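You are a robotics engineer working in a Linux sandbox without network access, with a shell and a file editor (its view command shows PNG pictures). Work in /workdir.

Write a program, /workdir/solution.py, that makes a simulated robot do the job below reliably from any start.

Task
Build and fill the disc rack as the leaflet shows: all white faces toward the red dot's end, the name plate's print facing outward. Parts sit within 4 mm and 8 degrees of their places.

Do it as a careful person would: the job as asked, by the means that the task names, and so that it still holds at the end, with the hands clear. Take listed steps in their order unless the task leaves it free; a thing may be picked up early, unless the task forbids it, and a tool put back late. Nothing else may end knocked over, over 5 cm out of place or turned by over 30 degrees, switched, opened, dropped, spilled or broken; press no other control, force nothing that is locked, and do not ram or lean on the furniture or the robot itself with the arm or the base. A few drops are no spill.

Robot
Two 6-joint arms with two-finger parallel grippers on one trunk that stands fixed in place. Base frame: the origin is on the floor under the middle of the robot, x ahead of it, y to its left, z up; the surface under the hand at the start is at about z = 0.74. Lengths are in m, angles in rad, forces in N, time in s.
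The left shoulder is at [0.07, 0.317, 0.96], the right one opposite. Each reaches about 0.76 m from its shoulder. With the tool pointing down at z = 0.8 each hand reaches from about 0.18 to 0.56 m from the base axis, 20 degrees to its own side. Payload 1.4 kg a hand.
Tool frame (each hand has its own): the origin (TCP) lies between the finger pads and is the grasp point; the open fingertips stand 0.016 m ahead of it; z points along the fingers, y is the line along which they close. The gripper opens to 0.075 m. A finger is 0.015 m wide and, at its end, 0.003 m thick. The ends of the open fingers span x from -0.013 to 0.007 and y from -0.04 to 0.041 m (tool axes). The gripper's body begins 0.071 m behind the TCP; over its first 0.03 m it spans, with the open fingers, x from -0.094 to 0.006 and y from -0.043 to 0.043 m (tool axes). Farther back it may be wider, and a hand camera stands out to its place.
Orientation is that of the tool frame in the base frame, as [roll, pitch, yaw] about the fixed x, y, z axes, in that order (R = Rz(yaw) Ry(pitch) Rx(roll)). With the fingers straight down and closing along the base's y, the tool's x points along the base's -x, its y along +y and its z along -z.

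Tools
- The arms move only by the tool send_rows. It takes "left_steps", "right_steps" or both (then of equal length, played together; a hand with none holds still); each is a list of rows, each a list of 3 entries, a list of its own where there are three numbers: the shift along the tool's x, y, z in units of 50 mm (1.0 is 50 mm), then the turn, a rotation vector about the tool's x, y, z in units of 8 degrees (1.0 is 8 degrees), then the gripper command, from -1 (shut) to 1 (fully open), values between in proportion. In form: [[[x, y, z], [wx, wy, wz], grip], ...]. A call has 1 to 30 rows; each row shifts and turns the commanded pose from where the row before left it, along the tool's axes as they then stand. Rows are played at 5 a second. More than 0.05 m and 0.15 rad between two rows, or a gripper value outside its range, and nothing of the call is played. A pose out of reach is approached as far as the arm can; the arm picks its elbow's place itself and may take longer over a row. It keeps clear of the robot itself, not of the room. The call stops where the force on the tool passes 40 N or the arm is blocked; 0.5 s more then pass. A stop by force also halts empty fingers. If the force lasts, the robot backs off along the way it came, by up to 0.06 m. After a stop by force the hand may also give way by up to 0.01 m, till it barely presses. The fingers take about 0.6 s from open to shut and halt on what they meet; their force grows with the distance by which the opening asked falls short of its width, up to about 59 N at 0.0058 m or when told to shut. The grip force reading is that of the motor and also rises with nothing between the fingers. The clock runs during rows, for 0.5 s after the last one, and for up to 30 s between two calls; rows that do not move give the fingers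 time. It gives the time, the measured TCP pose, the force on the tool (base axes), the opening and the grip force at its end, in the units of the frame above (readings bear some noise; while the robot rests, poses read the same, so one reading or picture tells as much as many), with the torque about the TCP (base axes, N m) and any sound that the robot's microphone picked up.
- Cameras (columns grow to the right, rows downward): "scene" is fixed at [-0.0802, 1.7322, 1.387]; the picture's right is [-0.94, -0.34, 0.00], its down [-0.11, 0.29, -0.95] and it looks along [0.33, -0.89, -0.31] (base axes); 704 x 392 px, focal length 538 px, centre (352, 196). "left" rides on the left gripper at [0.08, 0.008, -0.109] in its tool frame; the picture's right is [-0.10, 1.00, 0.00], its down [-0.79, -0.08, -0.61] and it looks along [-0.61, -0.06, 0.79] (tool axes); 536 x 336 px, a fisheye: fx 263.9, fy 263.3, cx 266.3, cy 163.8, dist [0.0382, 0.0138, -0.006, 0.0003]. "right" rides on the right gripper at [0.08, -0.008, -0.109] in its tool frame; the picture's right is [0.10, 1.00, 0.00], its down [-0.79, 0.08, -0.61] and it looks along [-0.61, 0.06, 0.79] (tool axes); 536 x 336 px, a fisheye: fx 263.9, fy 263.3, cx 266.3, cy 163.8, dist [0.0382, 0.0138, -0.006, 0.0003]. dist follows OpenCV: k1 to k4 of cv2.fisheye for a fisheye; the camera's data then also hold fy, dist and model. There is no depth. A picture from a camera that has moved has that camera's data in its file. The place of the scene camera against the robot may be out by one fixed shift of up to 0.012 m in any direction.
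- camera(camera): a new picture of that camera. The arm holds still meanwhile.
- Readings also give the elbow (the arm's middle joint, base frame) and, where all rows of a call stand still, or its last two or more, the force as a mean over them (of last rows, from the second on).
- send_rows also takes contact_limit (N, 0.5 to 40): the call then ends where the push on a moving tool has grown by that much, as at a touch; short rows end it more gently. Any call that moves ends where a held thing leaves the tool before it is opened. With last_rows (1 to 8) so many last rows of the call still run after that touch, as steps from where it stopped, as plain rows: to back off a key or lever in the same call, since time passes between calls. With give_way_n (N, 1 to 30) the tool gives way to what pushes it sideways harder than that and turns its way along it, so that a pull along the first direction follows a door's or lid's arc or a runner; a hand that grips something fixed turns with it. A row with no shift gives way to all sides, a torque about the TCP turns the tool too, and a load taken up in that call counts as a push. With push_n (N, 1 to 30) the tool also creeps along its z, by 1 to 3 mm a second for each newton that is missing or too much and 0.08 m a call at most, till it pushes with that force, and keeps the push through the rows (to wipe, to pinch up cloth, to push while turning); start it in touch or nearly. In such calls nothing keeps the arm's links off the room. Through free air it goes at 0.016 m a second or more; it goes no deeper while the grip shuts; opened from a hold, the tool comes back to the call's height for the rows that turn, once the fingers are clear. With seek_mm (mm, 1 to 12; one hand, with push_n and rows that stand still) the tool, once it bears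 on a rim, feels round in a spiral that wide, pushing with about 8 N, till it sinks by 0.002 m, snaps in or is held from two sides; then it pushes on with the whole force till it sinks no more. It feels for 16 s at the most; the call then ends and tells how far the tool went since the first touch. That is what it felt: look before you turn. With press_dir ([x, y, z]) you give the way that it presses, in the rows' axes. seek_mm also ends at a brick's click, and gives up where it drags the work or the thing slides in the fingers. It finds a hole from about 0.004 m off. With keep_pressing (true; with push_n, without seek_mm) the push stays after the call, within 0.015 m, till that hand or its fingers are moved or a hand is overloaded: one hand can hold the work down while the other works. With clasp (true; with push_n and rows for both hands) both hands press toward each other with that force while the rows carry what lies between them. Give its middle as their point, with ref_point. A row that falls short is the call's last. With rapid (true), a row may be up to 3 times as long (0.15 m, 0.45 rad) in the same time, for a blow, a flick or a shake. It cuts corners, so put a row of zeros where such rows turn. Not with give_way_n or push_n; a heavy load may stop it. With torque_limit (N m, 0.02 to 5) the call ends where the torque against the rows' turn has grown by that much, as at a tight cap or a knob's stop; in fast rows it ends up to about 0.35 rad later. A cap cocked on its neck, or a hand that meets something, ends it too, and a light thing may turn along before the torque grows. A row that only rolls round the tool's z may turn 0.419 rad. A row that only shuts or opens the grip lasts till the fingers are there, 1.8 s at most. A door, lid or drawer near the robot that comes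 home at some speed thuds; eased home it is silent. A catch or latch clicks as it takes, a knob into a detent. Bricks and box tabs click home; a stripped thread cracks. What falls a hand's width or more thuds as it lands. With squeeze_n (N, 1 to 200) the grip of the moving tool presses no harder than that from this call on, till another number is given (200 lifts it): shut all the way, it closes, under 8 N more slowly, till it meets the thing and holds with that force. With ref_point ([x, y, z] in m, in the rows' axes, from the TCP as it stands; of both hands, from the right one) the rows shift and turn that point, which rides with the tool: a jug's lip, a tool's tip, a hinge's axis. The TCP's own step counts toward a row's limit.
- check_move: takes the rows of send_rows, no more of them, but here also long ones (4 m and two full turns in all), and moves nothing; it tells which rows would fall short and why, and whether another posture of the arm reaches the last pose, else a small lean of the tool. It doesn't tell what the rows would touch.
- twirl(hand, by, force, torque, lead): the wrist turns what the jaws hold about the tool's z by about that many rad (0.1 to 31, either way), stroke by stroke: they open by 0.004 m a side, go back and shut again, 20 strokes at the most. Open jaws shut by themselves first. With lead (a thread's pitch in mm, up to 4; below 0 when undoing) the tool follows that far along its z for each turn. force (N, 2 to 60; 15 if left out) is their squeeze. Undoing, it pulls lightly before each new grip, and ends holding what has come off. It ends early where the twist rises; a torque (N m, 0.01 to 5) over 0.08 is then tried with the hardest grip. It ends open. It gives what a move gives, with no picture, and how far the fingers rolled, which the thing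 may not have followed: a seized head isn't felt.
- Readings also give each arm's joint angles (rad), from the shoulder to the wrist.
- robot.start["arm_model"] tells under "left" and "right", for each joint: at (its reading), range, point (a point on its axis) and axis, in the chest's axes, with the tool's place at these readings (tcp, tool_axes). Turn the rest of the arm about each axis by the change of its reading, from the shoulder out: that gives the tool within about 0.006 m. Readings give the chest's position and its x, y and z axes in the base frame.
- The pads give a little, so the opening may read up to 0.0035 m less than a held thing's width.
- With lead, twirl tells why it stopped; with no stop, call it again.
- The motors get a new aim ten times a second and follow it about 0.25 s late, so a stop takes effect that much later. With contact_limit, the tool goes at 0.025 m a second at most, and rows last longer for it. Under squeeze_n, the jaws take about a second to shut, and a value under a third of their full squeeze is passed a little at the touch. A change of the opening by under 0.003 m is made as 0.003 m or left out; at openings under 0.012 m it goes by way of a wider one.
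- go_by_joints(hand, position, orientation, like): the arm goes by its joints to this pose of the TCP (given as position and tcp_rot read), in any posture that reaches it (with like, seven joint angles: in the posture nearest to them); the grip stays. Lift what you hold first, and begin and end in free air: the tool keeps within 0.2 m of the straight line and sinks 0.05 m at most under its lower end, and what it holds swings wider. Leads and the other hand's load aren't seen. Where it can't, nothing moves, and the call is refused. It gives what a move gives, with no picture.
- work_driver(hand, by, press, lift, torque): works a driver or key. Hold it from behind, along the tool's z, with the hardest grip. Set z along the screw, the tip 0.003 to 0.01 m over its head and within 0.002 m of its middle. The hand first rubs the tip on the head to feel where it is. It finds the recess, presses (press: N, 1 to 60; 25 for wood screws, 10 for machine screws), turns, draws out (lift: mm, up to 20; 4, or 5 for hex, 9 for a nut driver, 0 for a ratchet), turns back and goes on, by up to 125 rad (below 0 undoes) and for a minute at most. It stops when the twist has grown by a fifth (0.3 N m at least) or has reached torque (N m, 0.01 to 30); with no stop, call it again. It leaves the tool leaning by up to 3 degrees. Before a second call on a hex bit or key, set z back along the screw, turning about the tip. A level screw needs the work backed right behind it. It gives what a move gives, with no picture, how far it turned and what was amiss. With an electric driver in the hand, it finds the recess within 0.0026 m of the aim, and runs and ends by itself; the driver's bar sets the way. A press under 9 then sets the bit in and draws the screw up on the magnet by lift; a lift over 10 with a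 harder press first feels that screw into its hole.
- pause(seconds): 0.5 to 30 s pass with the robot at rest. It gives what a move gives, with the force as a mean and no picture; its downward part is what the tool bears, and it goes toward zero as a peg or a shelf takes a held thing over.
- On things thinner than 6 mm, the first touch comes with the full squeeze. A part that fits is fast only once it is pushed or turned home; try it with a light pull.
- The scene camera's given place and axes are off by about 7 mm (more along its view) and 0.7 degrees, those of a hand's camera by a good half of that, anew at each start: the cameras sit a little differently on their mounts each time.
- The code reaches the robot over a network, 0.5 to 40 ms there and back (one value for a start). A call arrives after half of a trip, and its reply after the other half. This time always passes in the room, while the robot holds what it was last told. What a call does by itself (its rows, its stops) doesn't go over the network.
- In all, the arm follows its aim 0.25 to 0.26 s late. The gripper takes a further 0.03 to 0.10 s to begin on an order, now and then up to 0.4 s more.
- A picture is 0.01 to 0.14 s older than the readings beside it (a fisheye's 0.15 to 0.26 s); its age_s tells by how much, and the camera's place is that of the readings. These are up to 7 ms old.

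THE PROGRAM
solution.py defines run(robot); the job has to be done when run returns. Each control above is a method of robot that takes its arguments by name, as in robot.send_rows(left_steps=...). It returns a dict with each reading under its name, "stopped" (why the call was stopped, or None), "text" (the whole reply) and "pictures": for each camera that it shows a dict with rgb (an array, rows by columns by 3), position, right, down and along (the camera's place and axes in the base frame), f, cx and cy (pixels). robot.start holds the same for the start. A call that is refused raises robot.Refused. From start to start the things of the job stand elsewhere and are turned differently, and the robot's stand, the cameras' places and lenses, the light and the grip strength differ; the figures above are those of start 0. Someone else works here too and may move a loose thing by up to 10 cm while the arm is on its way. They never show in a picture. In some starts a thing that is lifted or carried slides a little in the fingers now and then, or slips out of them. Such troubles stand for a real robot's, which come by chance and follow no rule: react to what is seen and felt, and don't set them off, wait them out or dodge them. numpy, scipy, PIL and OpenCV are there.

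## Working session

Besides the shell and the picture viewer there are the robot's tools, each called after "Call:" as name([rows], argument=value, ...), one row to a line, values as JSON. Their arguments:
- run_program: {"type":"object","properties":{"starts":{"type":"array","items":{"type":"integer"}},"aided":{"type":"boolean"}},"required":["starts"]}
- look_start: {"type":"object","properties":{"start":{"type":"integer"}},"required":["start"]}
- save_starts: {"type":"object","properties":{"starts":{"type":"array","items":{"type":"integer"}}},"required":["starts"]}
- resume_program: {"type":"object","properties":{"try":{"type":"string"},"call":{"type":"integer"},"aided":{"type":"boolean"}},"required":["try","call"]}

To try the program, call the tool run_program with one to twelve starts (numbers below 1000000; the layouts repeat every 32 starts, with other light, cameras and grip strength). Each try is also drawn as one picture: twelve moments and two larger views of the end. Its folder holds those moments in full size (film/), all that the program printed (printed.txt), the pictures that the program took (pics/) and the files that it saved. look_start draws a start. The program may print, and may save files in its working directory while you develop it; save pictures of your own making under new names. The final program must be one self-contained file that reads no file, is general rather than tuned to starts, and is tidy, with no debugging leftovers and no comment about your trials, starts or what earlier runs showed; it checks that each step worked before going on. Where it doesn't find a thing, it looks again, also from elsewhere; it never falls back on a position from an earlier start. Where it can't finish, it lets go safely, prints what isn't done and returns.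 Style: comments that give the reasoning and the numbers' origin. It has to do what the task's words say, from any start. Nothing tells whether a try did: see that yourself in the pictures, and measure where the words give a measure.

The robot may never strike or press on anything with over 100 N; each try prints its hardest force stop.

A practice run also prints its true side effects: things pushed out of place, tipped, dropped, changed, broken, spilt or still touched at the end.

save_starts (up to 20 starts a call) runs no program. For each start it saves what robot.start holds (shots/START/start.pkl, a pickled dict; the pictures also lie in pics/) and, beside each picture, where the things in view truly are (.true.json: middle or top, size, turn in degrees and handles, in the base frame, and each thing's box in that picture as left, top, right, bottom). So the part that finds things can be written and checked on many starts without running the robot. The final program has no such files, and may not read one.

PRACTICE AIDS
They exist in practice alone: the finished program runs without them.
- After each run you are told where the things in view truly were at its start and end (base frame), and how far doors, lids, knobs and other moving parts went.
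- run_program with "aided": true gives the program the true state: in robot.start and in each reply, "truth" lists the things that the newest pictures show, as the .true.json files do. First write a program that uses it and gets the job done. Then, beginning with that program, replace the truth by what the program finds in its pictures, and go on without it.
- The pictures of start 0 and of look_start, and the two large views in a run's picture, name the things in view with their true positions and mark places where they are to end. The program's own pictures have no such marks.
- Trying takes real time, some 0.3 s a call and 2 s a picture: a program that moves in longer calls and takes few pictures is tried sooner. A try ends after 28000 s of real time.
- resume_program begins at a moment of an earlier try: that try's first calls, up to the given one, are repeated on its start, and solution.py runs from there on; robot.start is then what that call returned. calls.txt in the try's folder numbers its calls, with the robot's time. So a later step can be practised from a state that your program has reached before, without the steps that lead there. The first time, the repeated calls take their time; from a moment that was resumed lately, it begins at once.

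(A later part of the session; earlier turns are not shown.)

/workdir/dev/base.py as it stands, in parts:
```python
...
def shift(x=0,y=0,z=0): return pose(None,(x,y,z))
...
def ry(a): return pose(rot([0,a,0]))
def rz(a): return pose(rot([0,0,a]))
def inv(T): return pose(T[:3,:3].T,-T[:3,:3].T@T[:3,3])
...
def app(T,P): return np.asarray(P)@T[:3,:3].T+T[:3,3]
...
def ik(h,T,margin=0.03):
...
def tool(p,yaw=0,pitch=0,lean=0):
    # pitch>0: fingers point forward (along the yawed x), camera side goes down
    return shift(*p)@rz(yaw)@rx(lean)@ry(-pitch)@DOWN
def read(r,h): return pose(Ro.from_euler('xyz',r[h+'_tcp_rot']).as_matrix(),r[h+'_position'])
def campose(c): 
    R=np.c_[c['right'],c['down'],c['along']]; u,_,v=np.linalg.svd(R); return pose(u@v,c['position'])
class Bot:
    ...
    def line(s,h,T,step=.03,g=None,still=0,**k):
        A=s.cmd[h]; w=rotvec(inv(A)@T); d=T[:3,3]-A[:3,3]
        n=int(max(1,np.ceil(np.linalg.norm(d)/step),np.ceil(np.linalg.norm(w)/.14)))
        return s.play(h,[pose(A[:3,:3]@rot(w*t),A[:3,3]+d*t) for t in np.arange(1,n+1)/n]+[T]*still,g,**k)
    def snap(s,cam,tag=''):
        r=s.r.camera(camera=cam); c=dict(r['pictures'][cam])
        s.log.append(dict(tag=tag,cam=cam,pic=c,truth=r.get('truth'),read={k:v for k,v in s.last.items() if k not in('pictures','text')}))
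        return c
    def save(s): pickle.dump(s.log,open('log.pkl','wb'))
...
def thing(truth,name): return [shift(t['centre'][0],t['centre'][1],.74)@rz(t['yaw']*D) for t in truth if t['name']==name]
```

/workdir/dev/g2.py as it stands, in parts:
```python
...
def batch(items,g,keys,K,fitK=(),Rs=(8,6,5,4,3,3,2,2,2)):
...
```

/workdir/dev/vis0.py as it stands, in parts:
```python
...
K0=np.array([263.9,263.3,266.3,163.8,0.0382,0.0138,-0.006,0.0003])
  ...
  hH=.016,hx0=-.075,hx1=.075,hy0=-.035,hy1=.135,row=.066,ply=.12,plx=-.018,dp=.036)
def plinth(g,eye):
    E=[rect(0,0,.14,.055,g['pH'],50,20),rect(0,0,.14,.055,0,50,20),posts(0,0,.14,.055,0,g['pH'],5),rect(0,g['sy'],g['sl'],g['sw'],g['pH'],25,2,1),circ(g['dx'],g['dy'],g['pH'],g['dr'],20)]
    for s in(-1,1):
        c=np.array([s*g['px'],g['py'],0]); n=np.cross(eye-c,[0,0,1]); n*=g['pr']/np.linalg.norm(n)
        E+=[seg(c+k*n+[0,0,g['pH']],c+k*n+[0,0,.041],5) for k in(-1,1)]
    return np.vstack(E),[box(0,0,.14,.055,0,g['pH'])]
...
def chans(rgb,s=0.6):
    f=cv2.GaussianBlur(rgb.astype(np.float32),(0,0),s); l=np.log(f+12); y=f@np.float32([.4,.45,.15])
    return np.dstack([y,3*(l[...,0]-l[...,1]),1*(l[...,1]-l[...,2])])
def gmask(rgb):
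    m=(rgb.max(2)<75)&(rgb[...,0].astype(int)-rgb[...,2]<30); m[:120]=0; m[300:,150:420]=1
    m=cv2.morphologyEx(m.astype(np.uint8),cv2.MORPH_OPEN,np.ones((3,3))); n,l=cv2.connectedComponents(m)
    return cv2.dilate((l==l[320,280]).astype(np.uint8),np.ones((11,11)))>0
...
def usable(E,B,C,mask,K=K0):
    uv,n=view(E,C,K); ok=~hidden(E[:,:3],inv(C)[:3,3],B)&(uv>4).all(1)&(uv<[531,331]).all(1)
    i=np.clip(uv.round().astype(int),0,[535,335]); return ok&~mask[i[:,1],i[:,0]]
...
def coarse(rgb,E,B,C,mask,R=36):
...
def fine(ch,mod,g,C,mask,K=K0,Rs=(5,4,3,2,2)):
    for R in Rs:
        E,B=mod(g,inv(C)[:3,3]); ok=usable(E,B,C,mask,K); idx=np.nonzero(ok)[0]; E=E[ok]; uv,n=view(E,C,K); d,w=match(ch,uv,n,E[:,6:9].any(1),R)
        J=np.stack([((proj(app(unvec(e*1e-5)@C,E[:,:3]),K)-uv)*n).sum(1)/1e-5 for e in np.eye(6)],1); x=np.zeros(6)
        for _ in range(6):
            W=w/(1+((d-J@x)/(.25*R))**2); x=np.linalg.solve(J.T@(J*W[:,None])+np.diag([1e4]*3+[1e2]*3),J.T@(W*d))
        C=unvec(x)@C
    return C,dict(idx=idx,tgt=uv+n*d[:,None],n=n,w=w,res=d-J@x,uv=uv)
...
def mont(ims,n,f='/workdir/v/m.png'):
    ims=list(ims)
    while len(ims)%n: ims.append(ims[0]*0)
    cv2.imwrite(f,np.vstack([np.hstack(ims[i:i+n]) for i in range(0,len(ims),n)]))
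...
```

View /workdir/v/m.png

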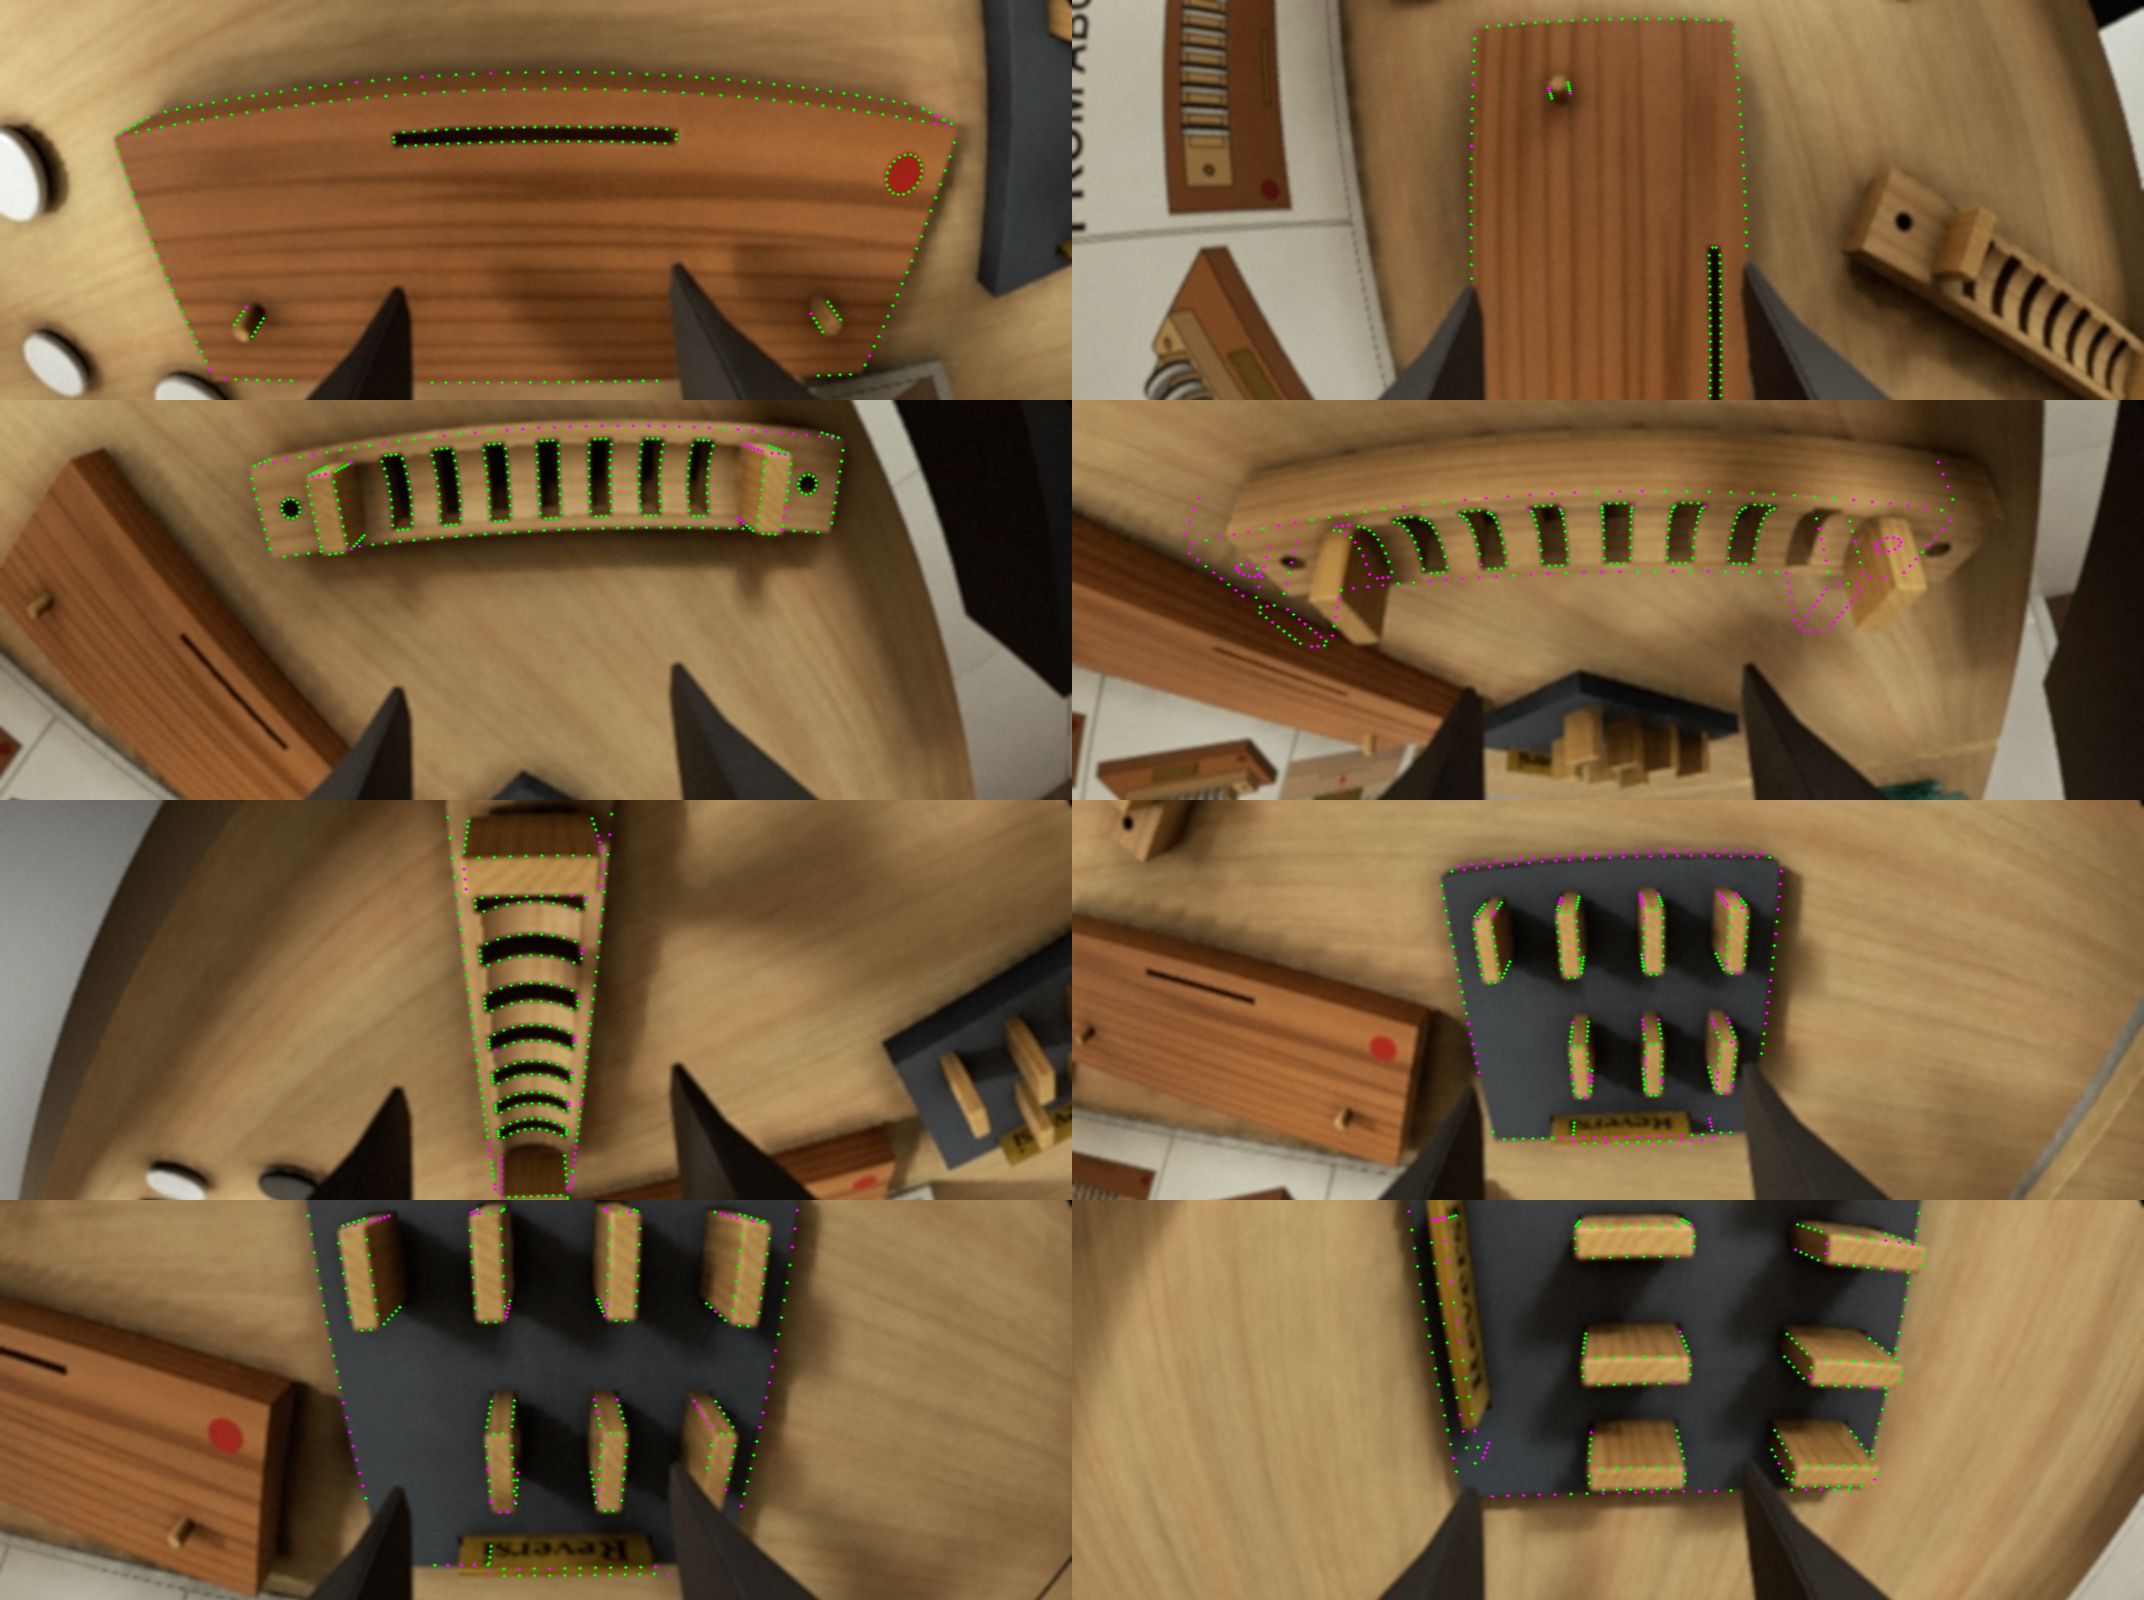

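```bash
cd /workdir; cat > solution.py <<'E'
import sys; sys.path.insert(0,'/workdir/dev')
from base import *
def run(robot):
    b=Bot(robot); h='left'; tr=robot.start['truth']; rng=np.random.default_rng(1)
    def go(T,tag,h='left',**k):
        if ik(h,T) is None: print('no ik',tag); return
        b.line(h,T,still=3,**k); b.snap(h,tag); b.log[-1]['cmd']=b.cmd[h]
    P=thing(tr,'rack plinth')[0]; c=P[:3,3]
    b.line('right',tool([.3,-.3,.96]))
    go(tool([.38,.25,.96]),'hi')
    for i in range(16):
        for k in range(1000):
            yaw=(-100+200*i/15)*D; T=tool(c+[rng.uniform(-.12,0),rng.uniform(-.1,.1),rng.uniform(.12,.2)],yaw,rng.uniform(-30,30)*D,rng.uniform(-30,30)*D)
            C=T@shift(.08,0,-.109)@ry(-38*D); v=app(inv(C),c); 
            if ik(h,T,.15) is not None and T[0,2]>-.1 and abs(v[1]/v[2])<.5 and 0<v[0]/v[2]<.4: break
        go(T,'c%d'%i)
    T=tool(c+[0,0,.09],0,10*D); go(shift(z=.05)@T,'b0');go(T,'b1')
    for d in [(0,0,-.002),(0,0,.002),(0,0,.002),(0,0,.004),(0,0,-.006),(0,.002,0),(0,.002,0),(0,.004,0),(0,-.002,0),(0,-.002,0),(0,-.004,0),(.002,0,0),(.002,0,0),(.004,0,0),(-.002,0,0),(-.002,0,0),(-.004,0,0)]:
        go(shift(*d)@b.cmd[h],'s')
    for a in (1,1,-1,-1,-1): go(b.cmd[h]@rz(a*D),'r')
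    go(shift(z=.07)@T,'b2')
    go(tool([.3,.33,.93],-50*D,0),'free')
    for g in (0.4,-0.1,-0.6,1): go(b.cmd[h],'g%.2f'%g,g=g)
    h='right'
    go(tool([.33,-.36,.83],0,0),'free',h)
    for g in (0.4,-0.1,-0.6,1): go(b.cmd[h],'g%.2f'%g,h,g=g)
    b.save()
E
```

```text
(no output)
```

Call:
run_program(starts=[2,17,21,16], aided=true)

```text
start 2: the program ran to its end; ended at 91 s after 105 calls; force stops 0; side effects: none; picture: runs/006_start2/film.png
truly, at the start (base frame, m): rack plinth middle [0.457, 0.213, 0.761], turned -93.0 degrees; rack rail middle [0.355, 0.23, 0.764], turned -90.0 degrees; divider middle [0.392, 0.6, 0.767], turned -96.0 degrees; divider middle [0.388, 0.564, 0.767], turned -96.0 degrees; divider middle [0.385, 0.529, 0.767], turned -96.0 degrees; divider middle [0.381, 0.493, 0.767], turned -96.0 degrees; divider middle [0.458, 0.593, 0.767], turned -96.0 degrees; divider middle [0.454, 0.557, 0.767], turned -96.0 degrees; divider middle [0.45, 0.522, 0.767], turned -96.0 degrees; name plate middle [0.506, 0.534, 0.761], turned -96.0 degrees; show disc middle [0.258, 0.226, 0.745], turned 116.0 degrees; show disc middle [0.34, -0.008, 0.745], turned -91.0 degrees; show disc middle [0.563, -0.12, 0.745], turned -65.0 degrees; show disc middle [0.445, 0.014, 0.745], turned -83.0 degrees; show disc middle [0.37, -0.094, 0.745], turned -95.0 degrees; show disc middle [0.624, -0.028, 0.745], turned -134.0 degrees
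truly, at the end (base frame, m): rack plinth middle [0.457, 0.213, 0.761], turned -93.0 degrees; rack rail middle [0.355, 0.23, 0.764], turned -90.0 degrees; divider middle [0.392, 0.6, 0.767], turned -96.0 degrees; divider middle [0.388, 0.564, 0.767], turned -96.0 degrees; divider middle [0.385, 0.529, 0.767], turned -96.0 degrees; divider middle [0.381, 0.493, 0.767], turned -96.0 degrees; divider middle [0.458, 0.593, 0.767], turned -96.0 degrees; divider middle [0.454, 0.557, 0.767], turned -96.0 degrees; divider middle [0.45, 0.522, 0.767], turned -96.0 degrees; name plate middle [0.506, 0.534, 0.761], turned -96.0 degrees; show disc middle [0.258, 0.226, 0.745], turned 116.0 degrees; show disc middle [0.34, -0.008, 0.745], turned -91.0 degrees; show disc middle [0.563, -0.12, 0.745], turned -65.0 degrees; show disc middle [0.445, 0.014, 0.745], turned -83.0 degrees; show disc middle [0.37, -0.094, 0.745], turned -95.0 degrees; show disc middle [0.624, -0.028, 0.745], turned -134.0 degrees

start 17: the program ran to its end; ended at 95 s after 105 calls; force stops 0; side effects: none; picture: runs/006_start17/film.png
truly, at the start (base frame, m): rack plinth middle [0.458, 0.109, 0.761], turned -75.0 degrees; rack rail middle [0.296, 0.402, 0.764], turned 75.0 degrees; divider middle [0.445, 0.451, 0.767], turned -99.0 degrees; divider middle [0.44, 0.415, 0.767], turned -99.0 degrees; divider middle [0.434, 0.38, 0.767], turned -99.0 degrees; divider middle [0.429, 0.344, 0.767], turned -99.0 degrees; divider middle [0.511, 0.441, 0.767], turned -99.0 degrees; divider middle [0.505, 0.405, 0.767], turned -99.0 degrees; divider middle [0.5, 0.37, 0.767], turned -99.0 degrees; name plate middle [0.556, 0.379, 0.761], turned -99.0 degrees; show disc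 middle [0.199, -0.059, 0.745], turned 95.0 degrees; show disc middle [0.371, -0.147, 0.745], turned -76.0 degrees; show disc middle [0.213, -0.193, 0.745], turned -143.0 degrees; show disc middle [0.442, -0.099, 0.745], turned -91.0 degrees; show disc middle [0.463, -0.178, 0.745], turned -68.0 degrees; show disc middle [0.333, -0.308, 0.745], turned 98.0 degrees
truly, at the end (base frame, m): rack plinth middle [0.458, 0.109, 0.761], turned -75.0 degrees; rack rail middle [0.296, 0.402, 0.764], turned 75.0 degrees; divider middle [0.445, 0.451, 0.767], turned -99.0 degrees; divider middle [0.44, 0.415, 0.767], turned -99.0 degrees; divider middle [0.434, 0.38, 0.767], turned -99.0 degrees; divider middle [0.429, 0.344, 0.767], turned -99.0 degrees; divider middle [0.511, 0.441, 0.767], turned -99.0 degrees; divider middle [0.505, 0.405, 0.767], turned -99.0 degrees; divider middle [0.5, 0.37, 0.767], turned -99.0 degrees; name plate middle [0.556, 0.379, 0.761], turned -99.0 degrees; show disc middle [0.199, -0.059, 0.745], turned 95.0 degrees; show disc middle [0.371, -0.147, 0.745], turned -76.0 degrees; show disc middle [0.213, -0.193, 0.745], turned -143.0 degrees; show disc middle [0.442, -0.099, 0.745], turned -91.0 degrees; show disc middle [0.463, -0.178, 0.745], turned -68.0 degrees; show disc middle [0.333, -0.308, 0.745], turned 98.0 degrees

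start 21: the program ran to its end; ended at 92 s after 105 calls; force stops 0; side effects: none; picture: runs/006_start21/film.png
truly, at the start (base frame, m): rack plinth middle [0.498, 0.107, 0.761], turned 89.0 degrees; rack rail middle [0.318, 0.184, 0.764], turned -99.0 degrees; divider middle [0.441, 0.512, 0.767], turned -120.0 degrees; divider middle [0.423, 0.481, 0.767], turned -120.0 degrees; divider middle [0.405, 0.449, 0.767], turned -120.0 degrees; divider middle [0.388, 0.418, 0.767], turned -120.0 degrees; divider middle [0.498, 0.479, 0.767], turned -120.0 degrees; divider middle [0.481, 0.448, 0.767], turned -120.0 degrees; divider middle [0.463, 0.417, 0.767], turned -120.0 degrees; name plate middle [0.519, 0.405, 0.761], turned -120.0 degrees; show disc middle [0.617, -0.234, 0.745], turned 177.0 degrees; show disc middle [0.359, -0.033, 0.745], turned -126.0 degrees; show disc middle [0.395, -0.196, 0.745], turned 151.0 degrees; show disc middle [0.418, -0.107, 0.745], turned -109.0 degrees; show disc middle [0.513, -0.208, 0.745], turned -108.0 degrees; show disc middle [0.606, -0.164, 0.745], turned -30.0 degrees
truly, at the end (base frame, m): rack plinth middle [0.498, 0.107, 0.761], turned 89.0 degrees; rack rail middle [0.318, 0.184, 0.764], turned -99.0 degrees; divider middle [0.441, 0.512, 0.767], turned -120.0 degrees; divider middle [0.423, 0.481, 0.767], turned -120.0 degrees; divider middle [0.405, 0.449, 0.767], turned -120.0 degrees; divider middle [0.388, 0.418, 0.767], turned -120.0 degrees; divider middle [0.498, 0.479, 0.767], turned -120.0 degrees; divider middle [0.481, 0.448, 0.767], turned -120.0 degrees; divider middle [0.463, 0.417, 0.767], turned -120.0 degrees; name plate middle [0.519, 0.405, 0.761], turned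 -120.0 degrees; show disc middle [0.617, -0.234, 0.745], turned 177.0 degrees; show disc middle [0.359, -0.033, 0.745], turned -126.0 degrees; show disc middle [0.395, -0.196, 0.745], turned 151.0 degrees; show disc middle [0.418, -0.107, 0.745], turned -109.0 degrees; show disc middle [0.606, -0.164, 0.745], turned -30.0 degrees; show disc middle [0.519, -0.086, 0.745], turned -88.0 degrees

start 16: the program ran to its end; ended at 93 s after 105 calls; force stops 0; side effects: none; picture: runs/006_start16/film.png
truly, at the start (base frame, m): rack plinth middle [0.493, 0.187, 0.761], turned -104.0 degrees; rack rail middle [0.295, 0.197, 0.764], turned 118.0 degrees; divider middle [0.323, 0.502, 0.767], turned -79.0 degrees; divider middle [0.33, 0.467, 0.767], turned -79.0 degrees; divider middle [0.337, 0.432, 0.767], turned -79.0 degrees; divider middle [0.343, 0.396, 0.767], turned -79.0 degrees; divider middle [0.388, 0.515, 0.767], turned -79.0 degrees; divider middle [0.395, 0.479, 0.767], turned -79.0 degrees; divider middle [0.401, 0.444, 0.767], turned -79.0 degrees; name plate middle [0.451, 0.472, 0.761], turned -79.0 degrees; show disc middle [0.465, -0.233, 0.745], turned -78.0 degrees; show disc middle [0.391, -0.113, 0.745], turned -84.0 degrees; show disc middle [0.299, -0.212, 0.745], turned 0.0 degrees; show disc middle [0.491, -0.012, 0.745], turned -106.0 degrees; show disc middle [0.536, -0.125, 0.745], turned -89.0 degrees; show disc middle [0.275, 0.005, 0.745], turned -35.0 degrees
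truly, at the end (base frame, m): rack plinth middle [0.493, 0.187, 0.761], turned -104.0 degrees; rack rail middle [0.295, 0.197, 0.764], turned 118.0 degrees; divider middle [0.323, 0.502, 0.767], turned -79.0 degrees; divider middle [0.33, 0.467, 0.767], turned -79.0 degrees; divider middle [0.337, 0.432, 0.767], turned -79.0 degrees; divider middle [0.343, 0.396, 0.767], turned -79.0 degrees; divider middle [0.388, 0.515, 0.767], turned -79.0 degrees; divider middle [0.395, 0.479, 0.767], turned -79.0 degrees; divider middle [0.401, 0.444, 0.767], turned -79.0 degrees; name plate middle [0.451, 0.472, 0.761], turned -79.0 degrees; show disc middle [0.465, -0.233, 0.745], turned -78.0 degrees; show disc middle [0.391, -0.113, 0.745], turned -84.0 degrees; show disc middle [0.299, -0.212, 0.745], turned 0.0 degrees; show disc middle [0.491, -0.012, 0.745], turned -106.0 degrees; show disc middle [0.536, -0.125, 0.745], turned -89.0 degrees; show disc middle [0.275, 0.005, 0.745], turned -35.0 degrees
```

```bash
ls /workdir/runs
```

```text
002_start0
004_start1
005_start1
006_start16
006_start17
006_start2
006_start21
```

```bash
cd /workdir/dev; export OMP_NUM_THREADS=1 OPENBLAS_NUM_THREADS=1; python3 - <<'E'
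import re
s=open('vis0.py').read()
s=s.replace("def plinth(g,eye):","G.update(pH=.026,sy=-.042,sw=.0022,px=.104,py=.018,pr=.004,dx=-.123,dy=-.036,dr=.0074,rH=.024,pitch=.0195,kw=.0042,kl=.0152,cz=.0192,ex=.079,ew=.015,hx=.104,hr=.0042,hH=.016,hx0=-.08,hx1=.08,hy0=-.027,hy1=.135,plx=0.)\ndef plinth(g,eye):")
open('vis0.py','w').write(s)
E
cat > g3.py <<'E'
from g2 import *
for s in sys.argv[1:]:
    L=pickle.load(open(f'../runs/006_start{s}/log.pkl','rb')); mask=gmask(pickle.load(open('../runs/005_start1/log.pkl','rb'))[1]['pic']['rgb']); mask=cv2.dilate(mask.astype(np.uint8),np.ones((17,17)))>0
    tr={tuple(t['centre']):t for e in L for t in e['truth']}.values()
    P=thing(tr,'rack plinth')[0];R=thing(tr,'rack rail')[0];H=thing(tr,'name plate')[0]@shift(y=-.12); items=[]
    for i,e in enumerate(L):
        if e['tag']=='free':break
        c=e['pic'];ch=chans(c['rgb']);C0=inv(campose(c))@P; C=coarse(c['rgb'],*plinth(G,inv(C0)[:3,3]),C0,mask); C,m=fine(ch,plinth,G,C,mask)
        q=lambda m:np.mean((m['w']>0)&(abs(m['res'])<.7))
        if q(m)<.65: print('bad',i,q(m)); continue
        items.append(dict(i=i,mod=plinth,C=C,T=P,ch=ch,mask=mask))
        for mod,T in((rail,R),(holder,H)):
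            C1=C@inv(P)@T; E,B=mod(G,inv(C1)[:3,3])
            if usable(E,B,C1,mask).sum()<200: continue
            C1=coarse(c['rgb'],E,B,C1,mask,6); C1,m=fine(ch,mod,G,C1,mask)
            if q(m)>.65: items.append(dict(i=i,mod=mod,C=C1,T=T,ch=ch,mask=mask))
    print(s,[sum(it['mod'] is m for it in items) for m in(plinth,rail,holder)])
    g=dict(G);K=batch([it for it in items if it['i']<19],g,[k for k in g if k not in('row','dp','ply','plx')],K0,(0,1,2,3,4),(3,3,2,2,2))
    for it in items: del it['ch']
    pickle.dump((items,K),open(f'g3_{s}.pkl','wb'))
E
python3 g3.py 2 17 & python3 g3.py 21 16; wait; python3 - <<'E'
from vis0 import *
mont([pickle.load(open(f'../runs/006_start{s}/log.pkl','rb'))[i]['pic']['rgb'][...,::-1] for s in(2,17,21,16) for i in(0,5,18,-1)],4)
E
```

```text
2 [42, 11, 0]
{'pH': (24.17, 0.09), 'sy': (-41.74, 0.03), 'sl': (40.57, 0.07), 'sw': (2.25, 0.02), 'px': (104.35, 0.1), 'py': (17.96, 0.13), 'pr': (3.56, 0.04), 'dx': (-122.48, 0.08), 'dy': (-35.68, 0.07), 'dr': (7.54, 0.04), 'rH': (24.44, 0.21), 'pitch': (19.49, 0.02), 'kw': (4.1, 0.02), 'kl': (15.29, 0.03), 'cR': (22.59, 0.5), 'cz': (19.66, 0.12), 'ex': (78.99, 0.09), 'et': (4.77, 0.03), 'ew': (14.69, 0.04), 'hx': (104.01, 0.1), 'hr': (4.15, 0.05), 'hH': (16.0, 5.0), 'hx0': (-80.0, 5.0), 'hx1': (80.0, 5.0), 'hy0': (-27.0, 5.0), 'hy1': (135.0, 5.0)} [262.9909 262.5039 264.8766 163.2259   0.0349   0.0138  -0.006    0.0003] [0.6007 0.652  0.7101 0.833  0.0012]
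17 [42, 1, 5]
{'pH': (24.58, 0.1), 'sy': (-41.79, 0.03), 'sl': (40.61, 0.07), 'sw': (2.27, 0.02), 'px': (104.3, 0.07), 'py': (17.74, 0.1), 'pr': (3.63, 0.04), 'dx': (-122.26, 0.08), 'dy': (-35.68, 0.07), 'dr': (7.64, 0.05), 'rH': (25.24, 0.43), 'pitch': (19.65, 0.2), 'kw': (4.65, 0.25), 'kl': (15.89, 0.21), 'cR': (24.07, 1.51), 'cz': (21.03, 0.31), 'ex': (80.11, 0.56), 'et': (0.02, 0.29), 'ew': (15.96, 0.2), 'hx': (103.64, 0.63), 'hr': (4.03, 0.3), 'hH': (15.96, 0.65), 'hx0': (-80.51, 0.78), 'hx1': (79.32, 0.19), 'hy0': (-29.49, 0.14), 'hy1': (135.13, 0.75)} [262.1327 261.0616 265.3266 163.123    0.0379   0.0138  -0.006    0.0003] [0.6035 0.6782 0.8701 0.7943 0.0012]
21 [42, 8, 2]
{'pH': (24.38, 0.09), 'sy': (-41.97, 0.04), 'sl': (40.67, 0.09), 'sw': (2.35, 0.03), 'px': (104.12, 0.08), 'py': (18.33, 0.09), 'pr': (3.8, 0.04), 'dx': (-122.54, 0.07), 'dy': (-36.13, 0.07), 'dr': (7.36, 0.04), 'rH': (24.04, 0.22), 'pitch': (19.5, 0.02), 'kw': (4.06, 0.02), 'kl': (15.32, 0.04), 'cR': (22.39, 0.54), 'cz': (19.34, 0.13), 'ex': (78.86, 0.1), 'et': (4.8, 0.04), 'ew': (14.64, 0.05), 'hx': (104.12, 0.12), 'hr': (4.08, 0.06), 'hH': (17.62, 0.82), 'hx0': (-78.38, 1.02), 'hx1': (79.18, 0.23), 'hy0': (-29.26, 0.24), 'hy1': (134.71, 0.28)} [261.5514 261.245  266.497  163.3719   0.0377   0.0138  -0.006    0.0003] [0.5054 0.5629 0.7403 0.7205 0.0009]
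16 [42, 8, 2]
{'pH': (23.7, 0.09), 'sy': (-41.68, 0.03), 'sl': (40.48, 0.08), 'sw': (2.1, 0.02), 'px': (104.24, 0.1), 'py': (17.95, 0.13), 'pr': (3.63, 0.04), 'dx': (-122.64, 0.08), 'dy': (-35.57, 0.07), 'dr': (7.28, 0.04), 'rH': (24.61, 0.24), 'pitch': (19.49, 0.02), 'kw': (3.87, 0.02), 'kl': (15.12, 0.04), 'cR': (22.31, 0.53), 'cz': (19.65, 0.14), 'ex': (79.04, 0.11), 'et': (4.84, 0.04), 'ew': (14.66, 0.05), 'hx': (104.05, 0.12), 'hr': (3.88, 0.06), 'hH': (1.98, 0.69), 'hx0': (-93.89, 0.78), 'hx1': (79.04, 0.2), 'hy0': (-30.87, 0.23), 'hy1': (142.71, 0.48)} [263.3675 262.8119 266.0785 162.976    0.036    0.0138  -0.006    0.0003] [0.5992 0.6464 0.7338 0.8153 0.001 ]
```

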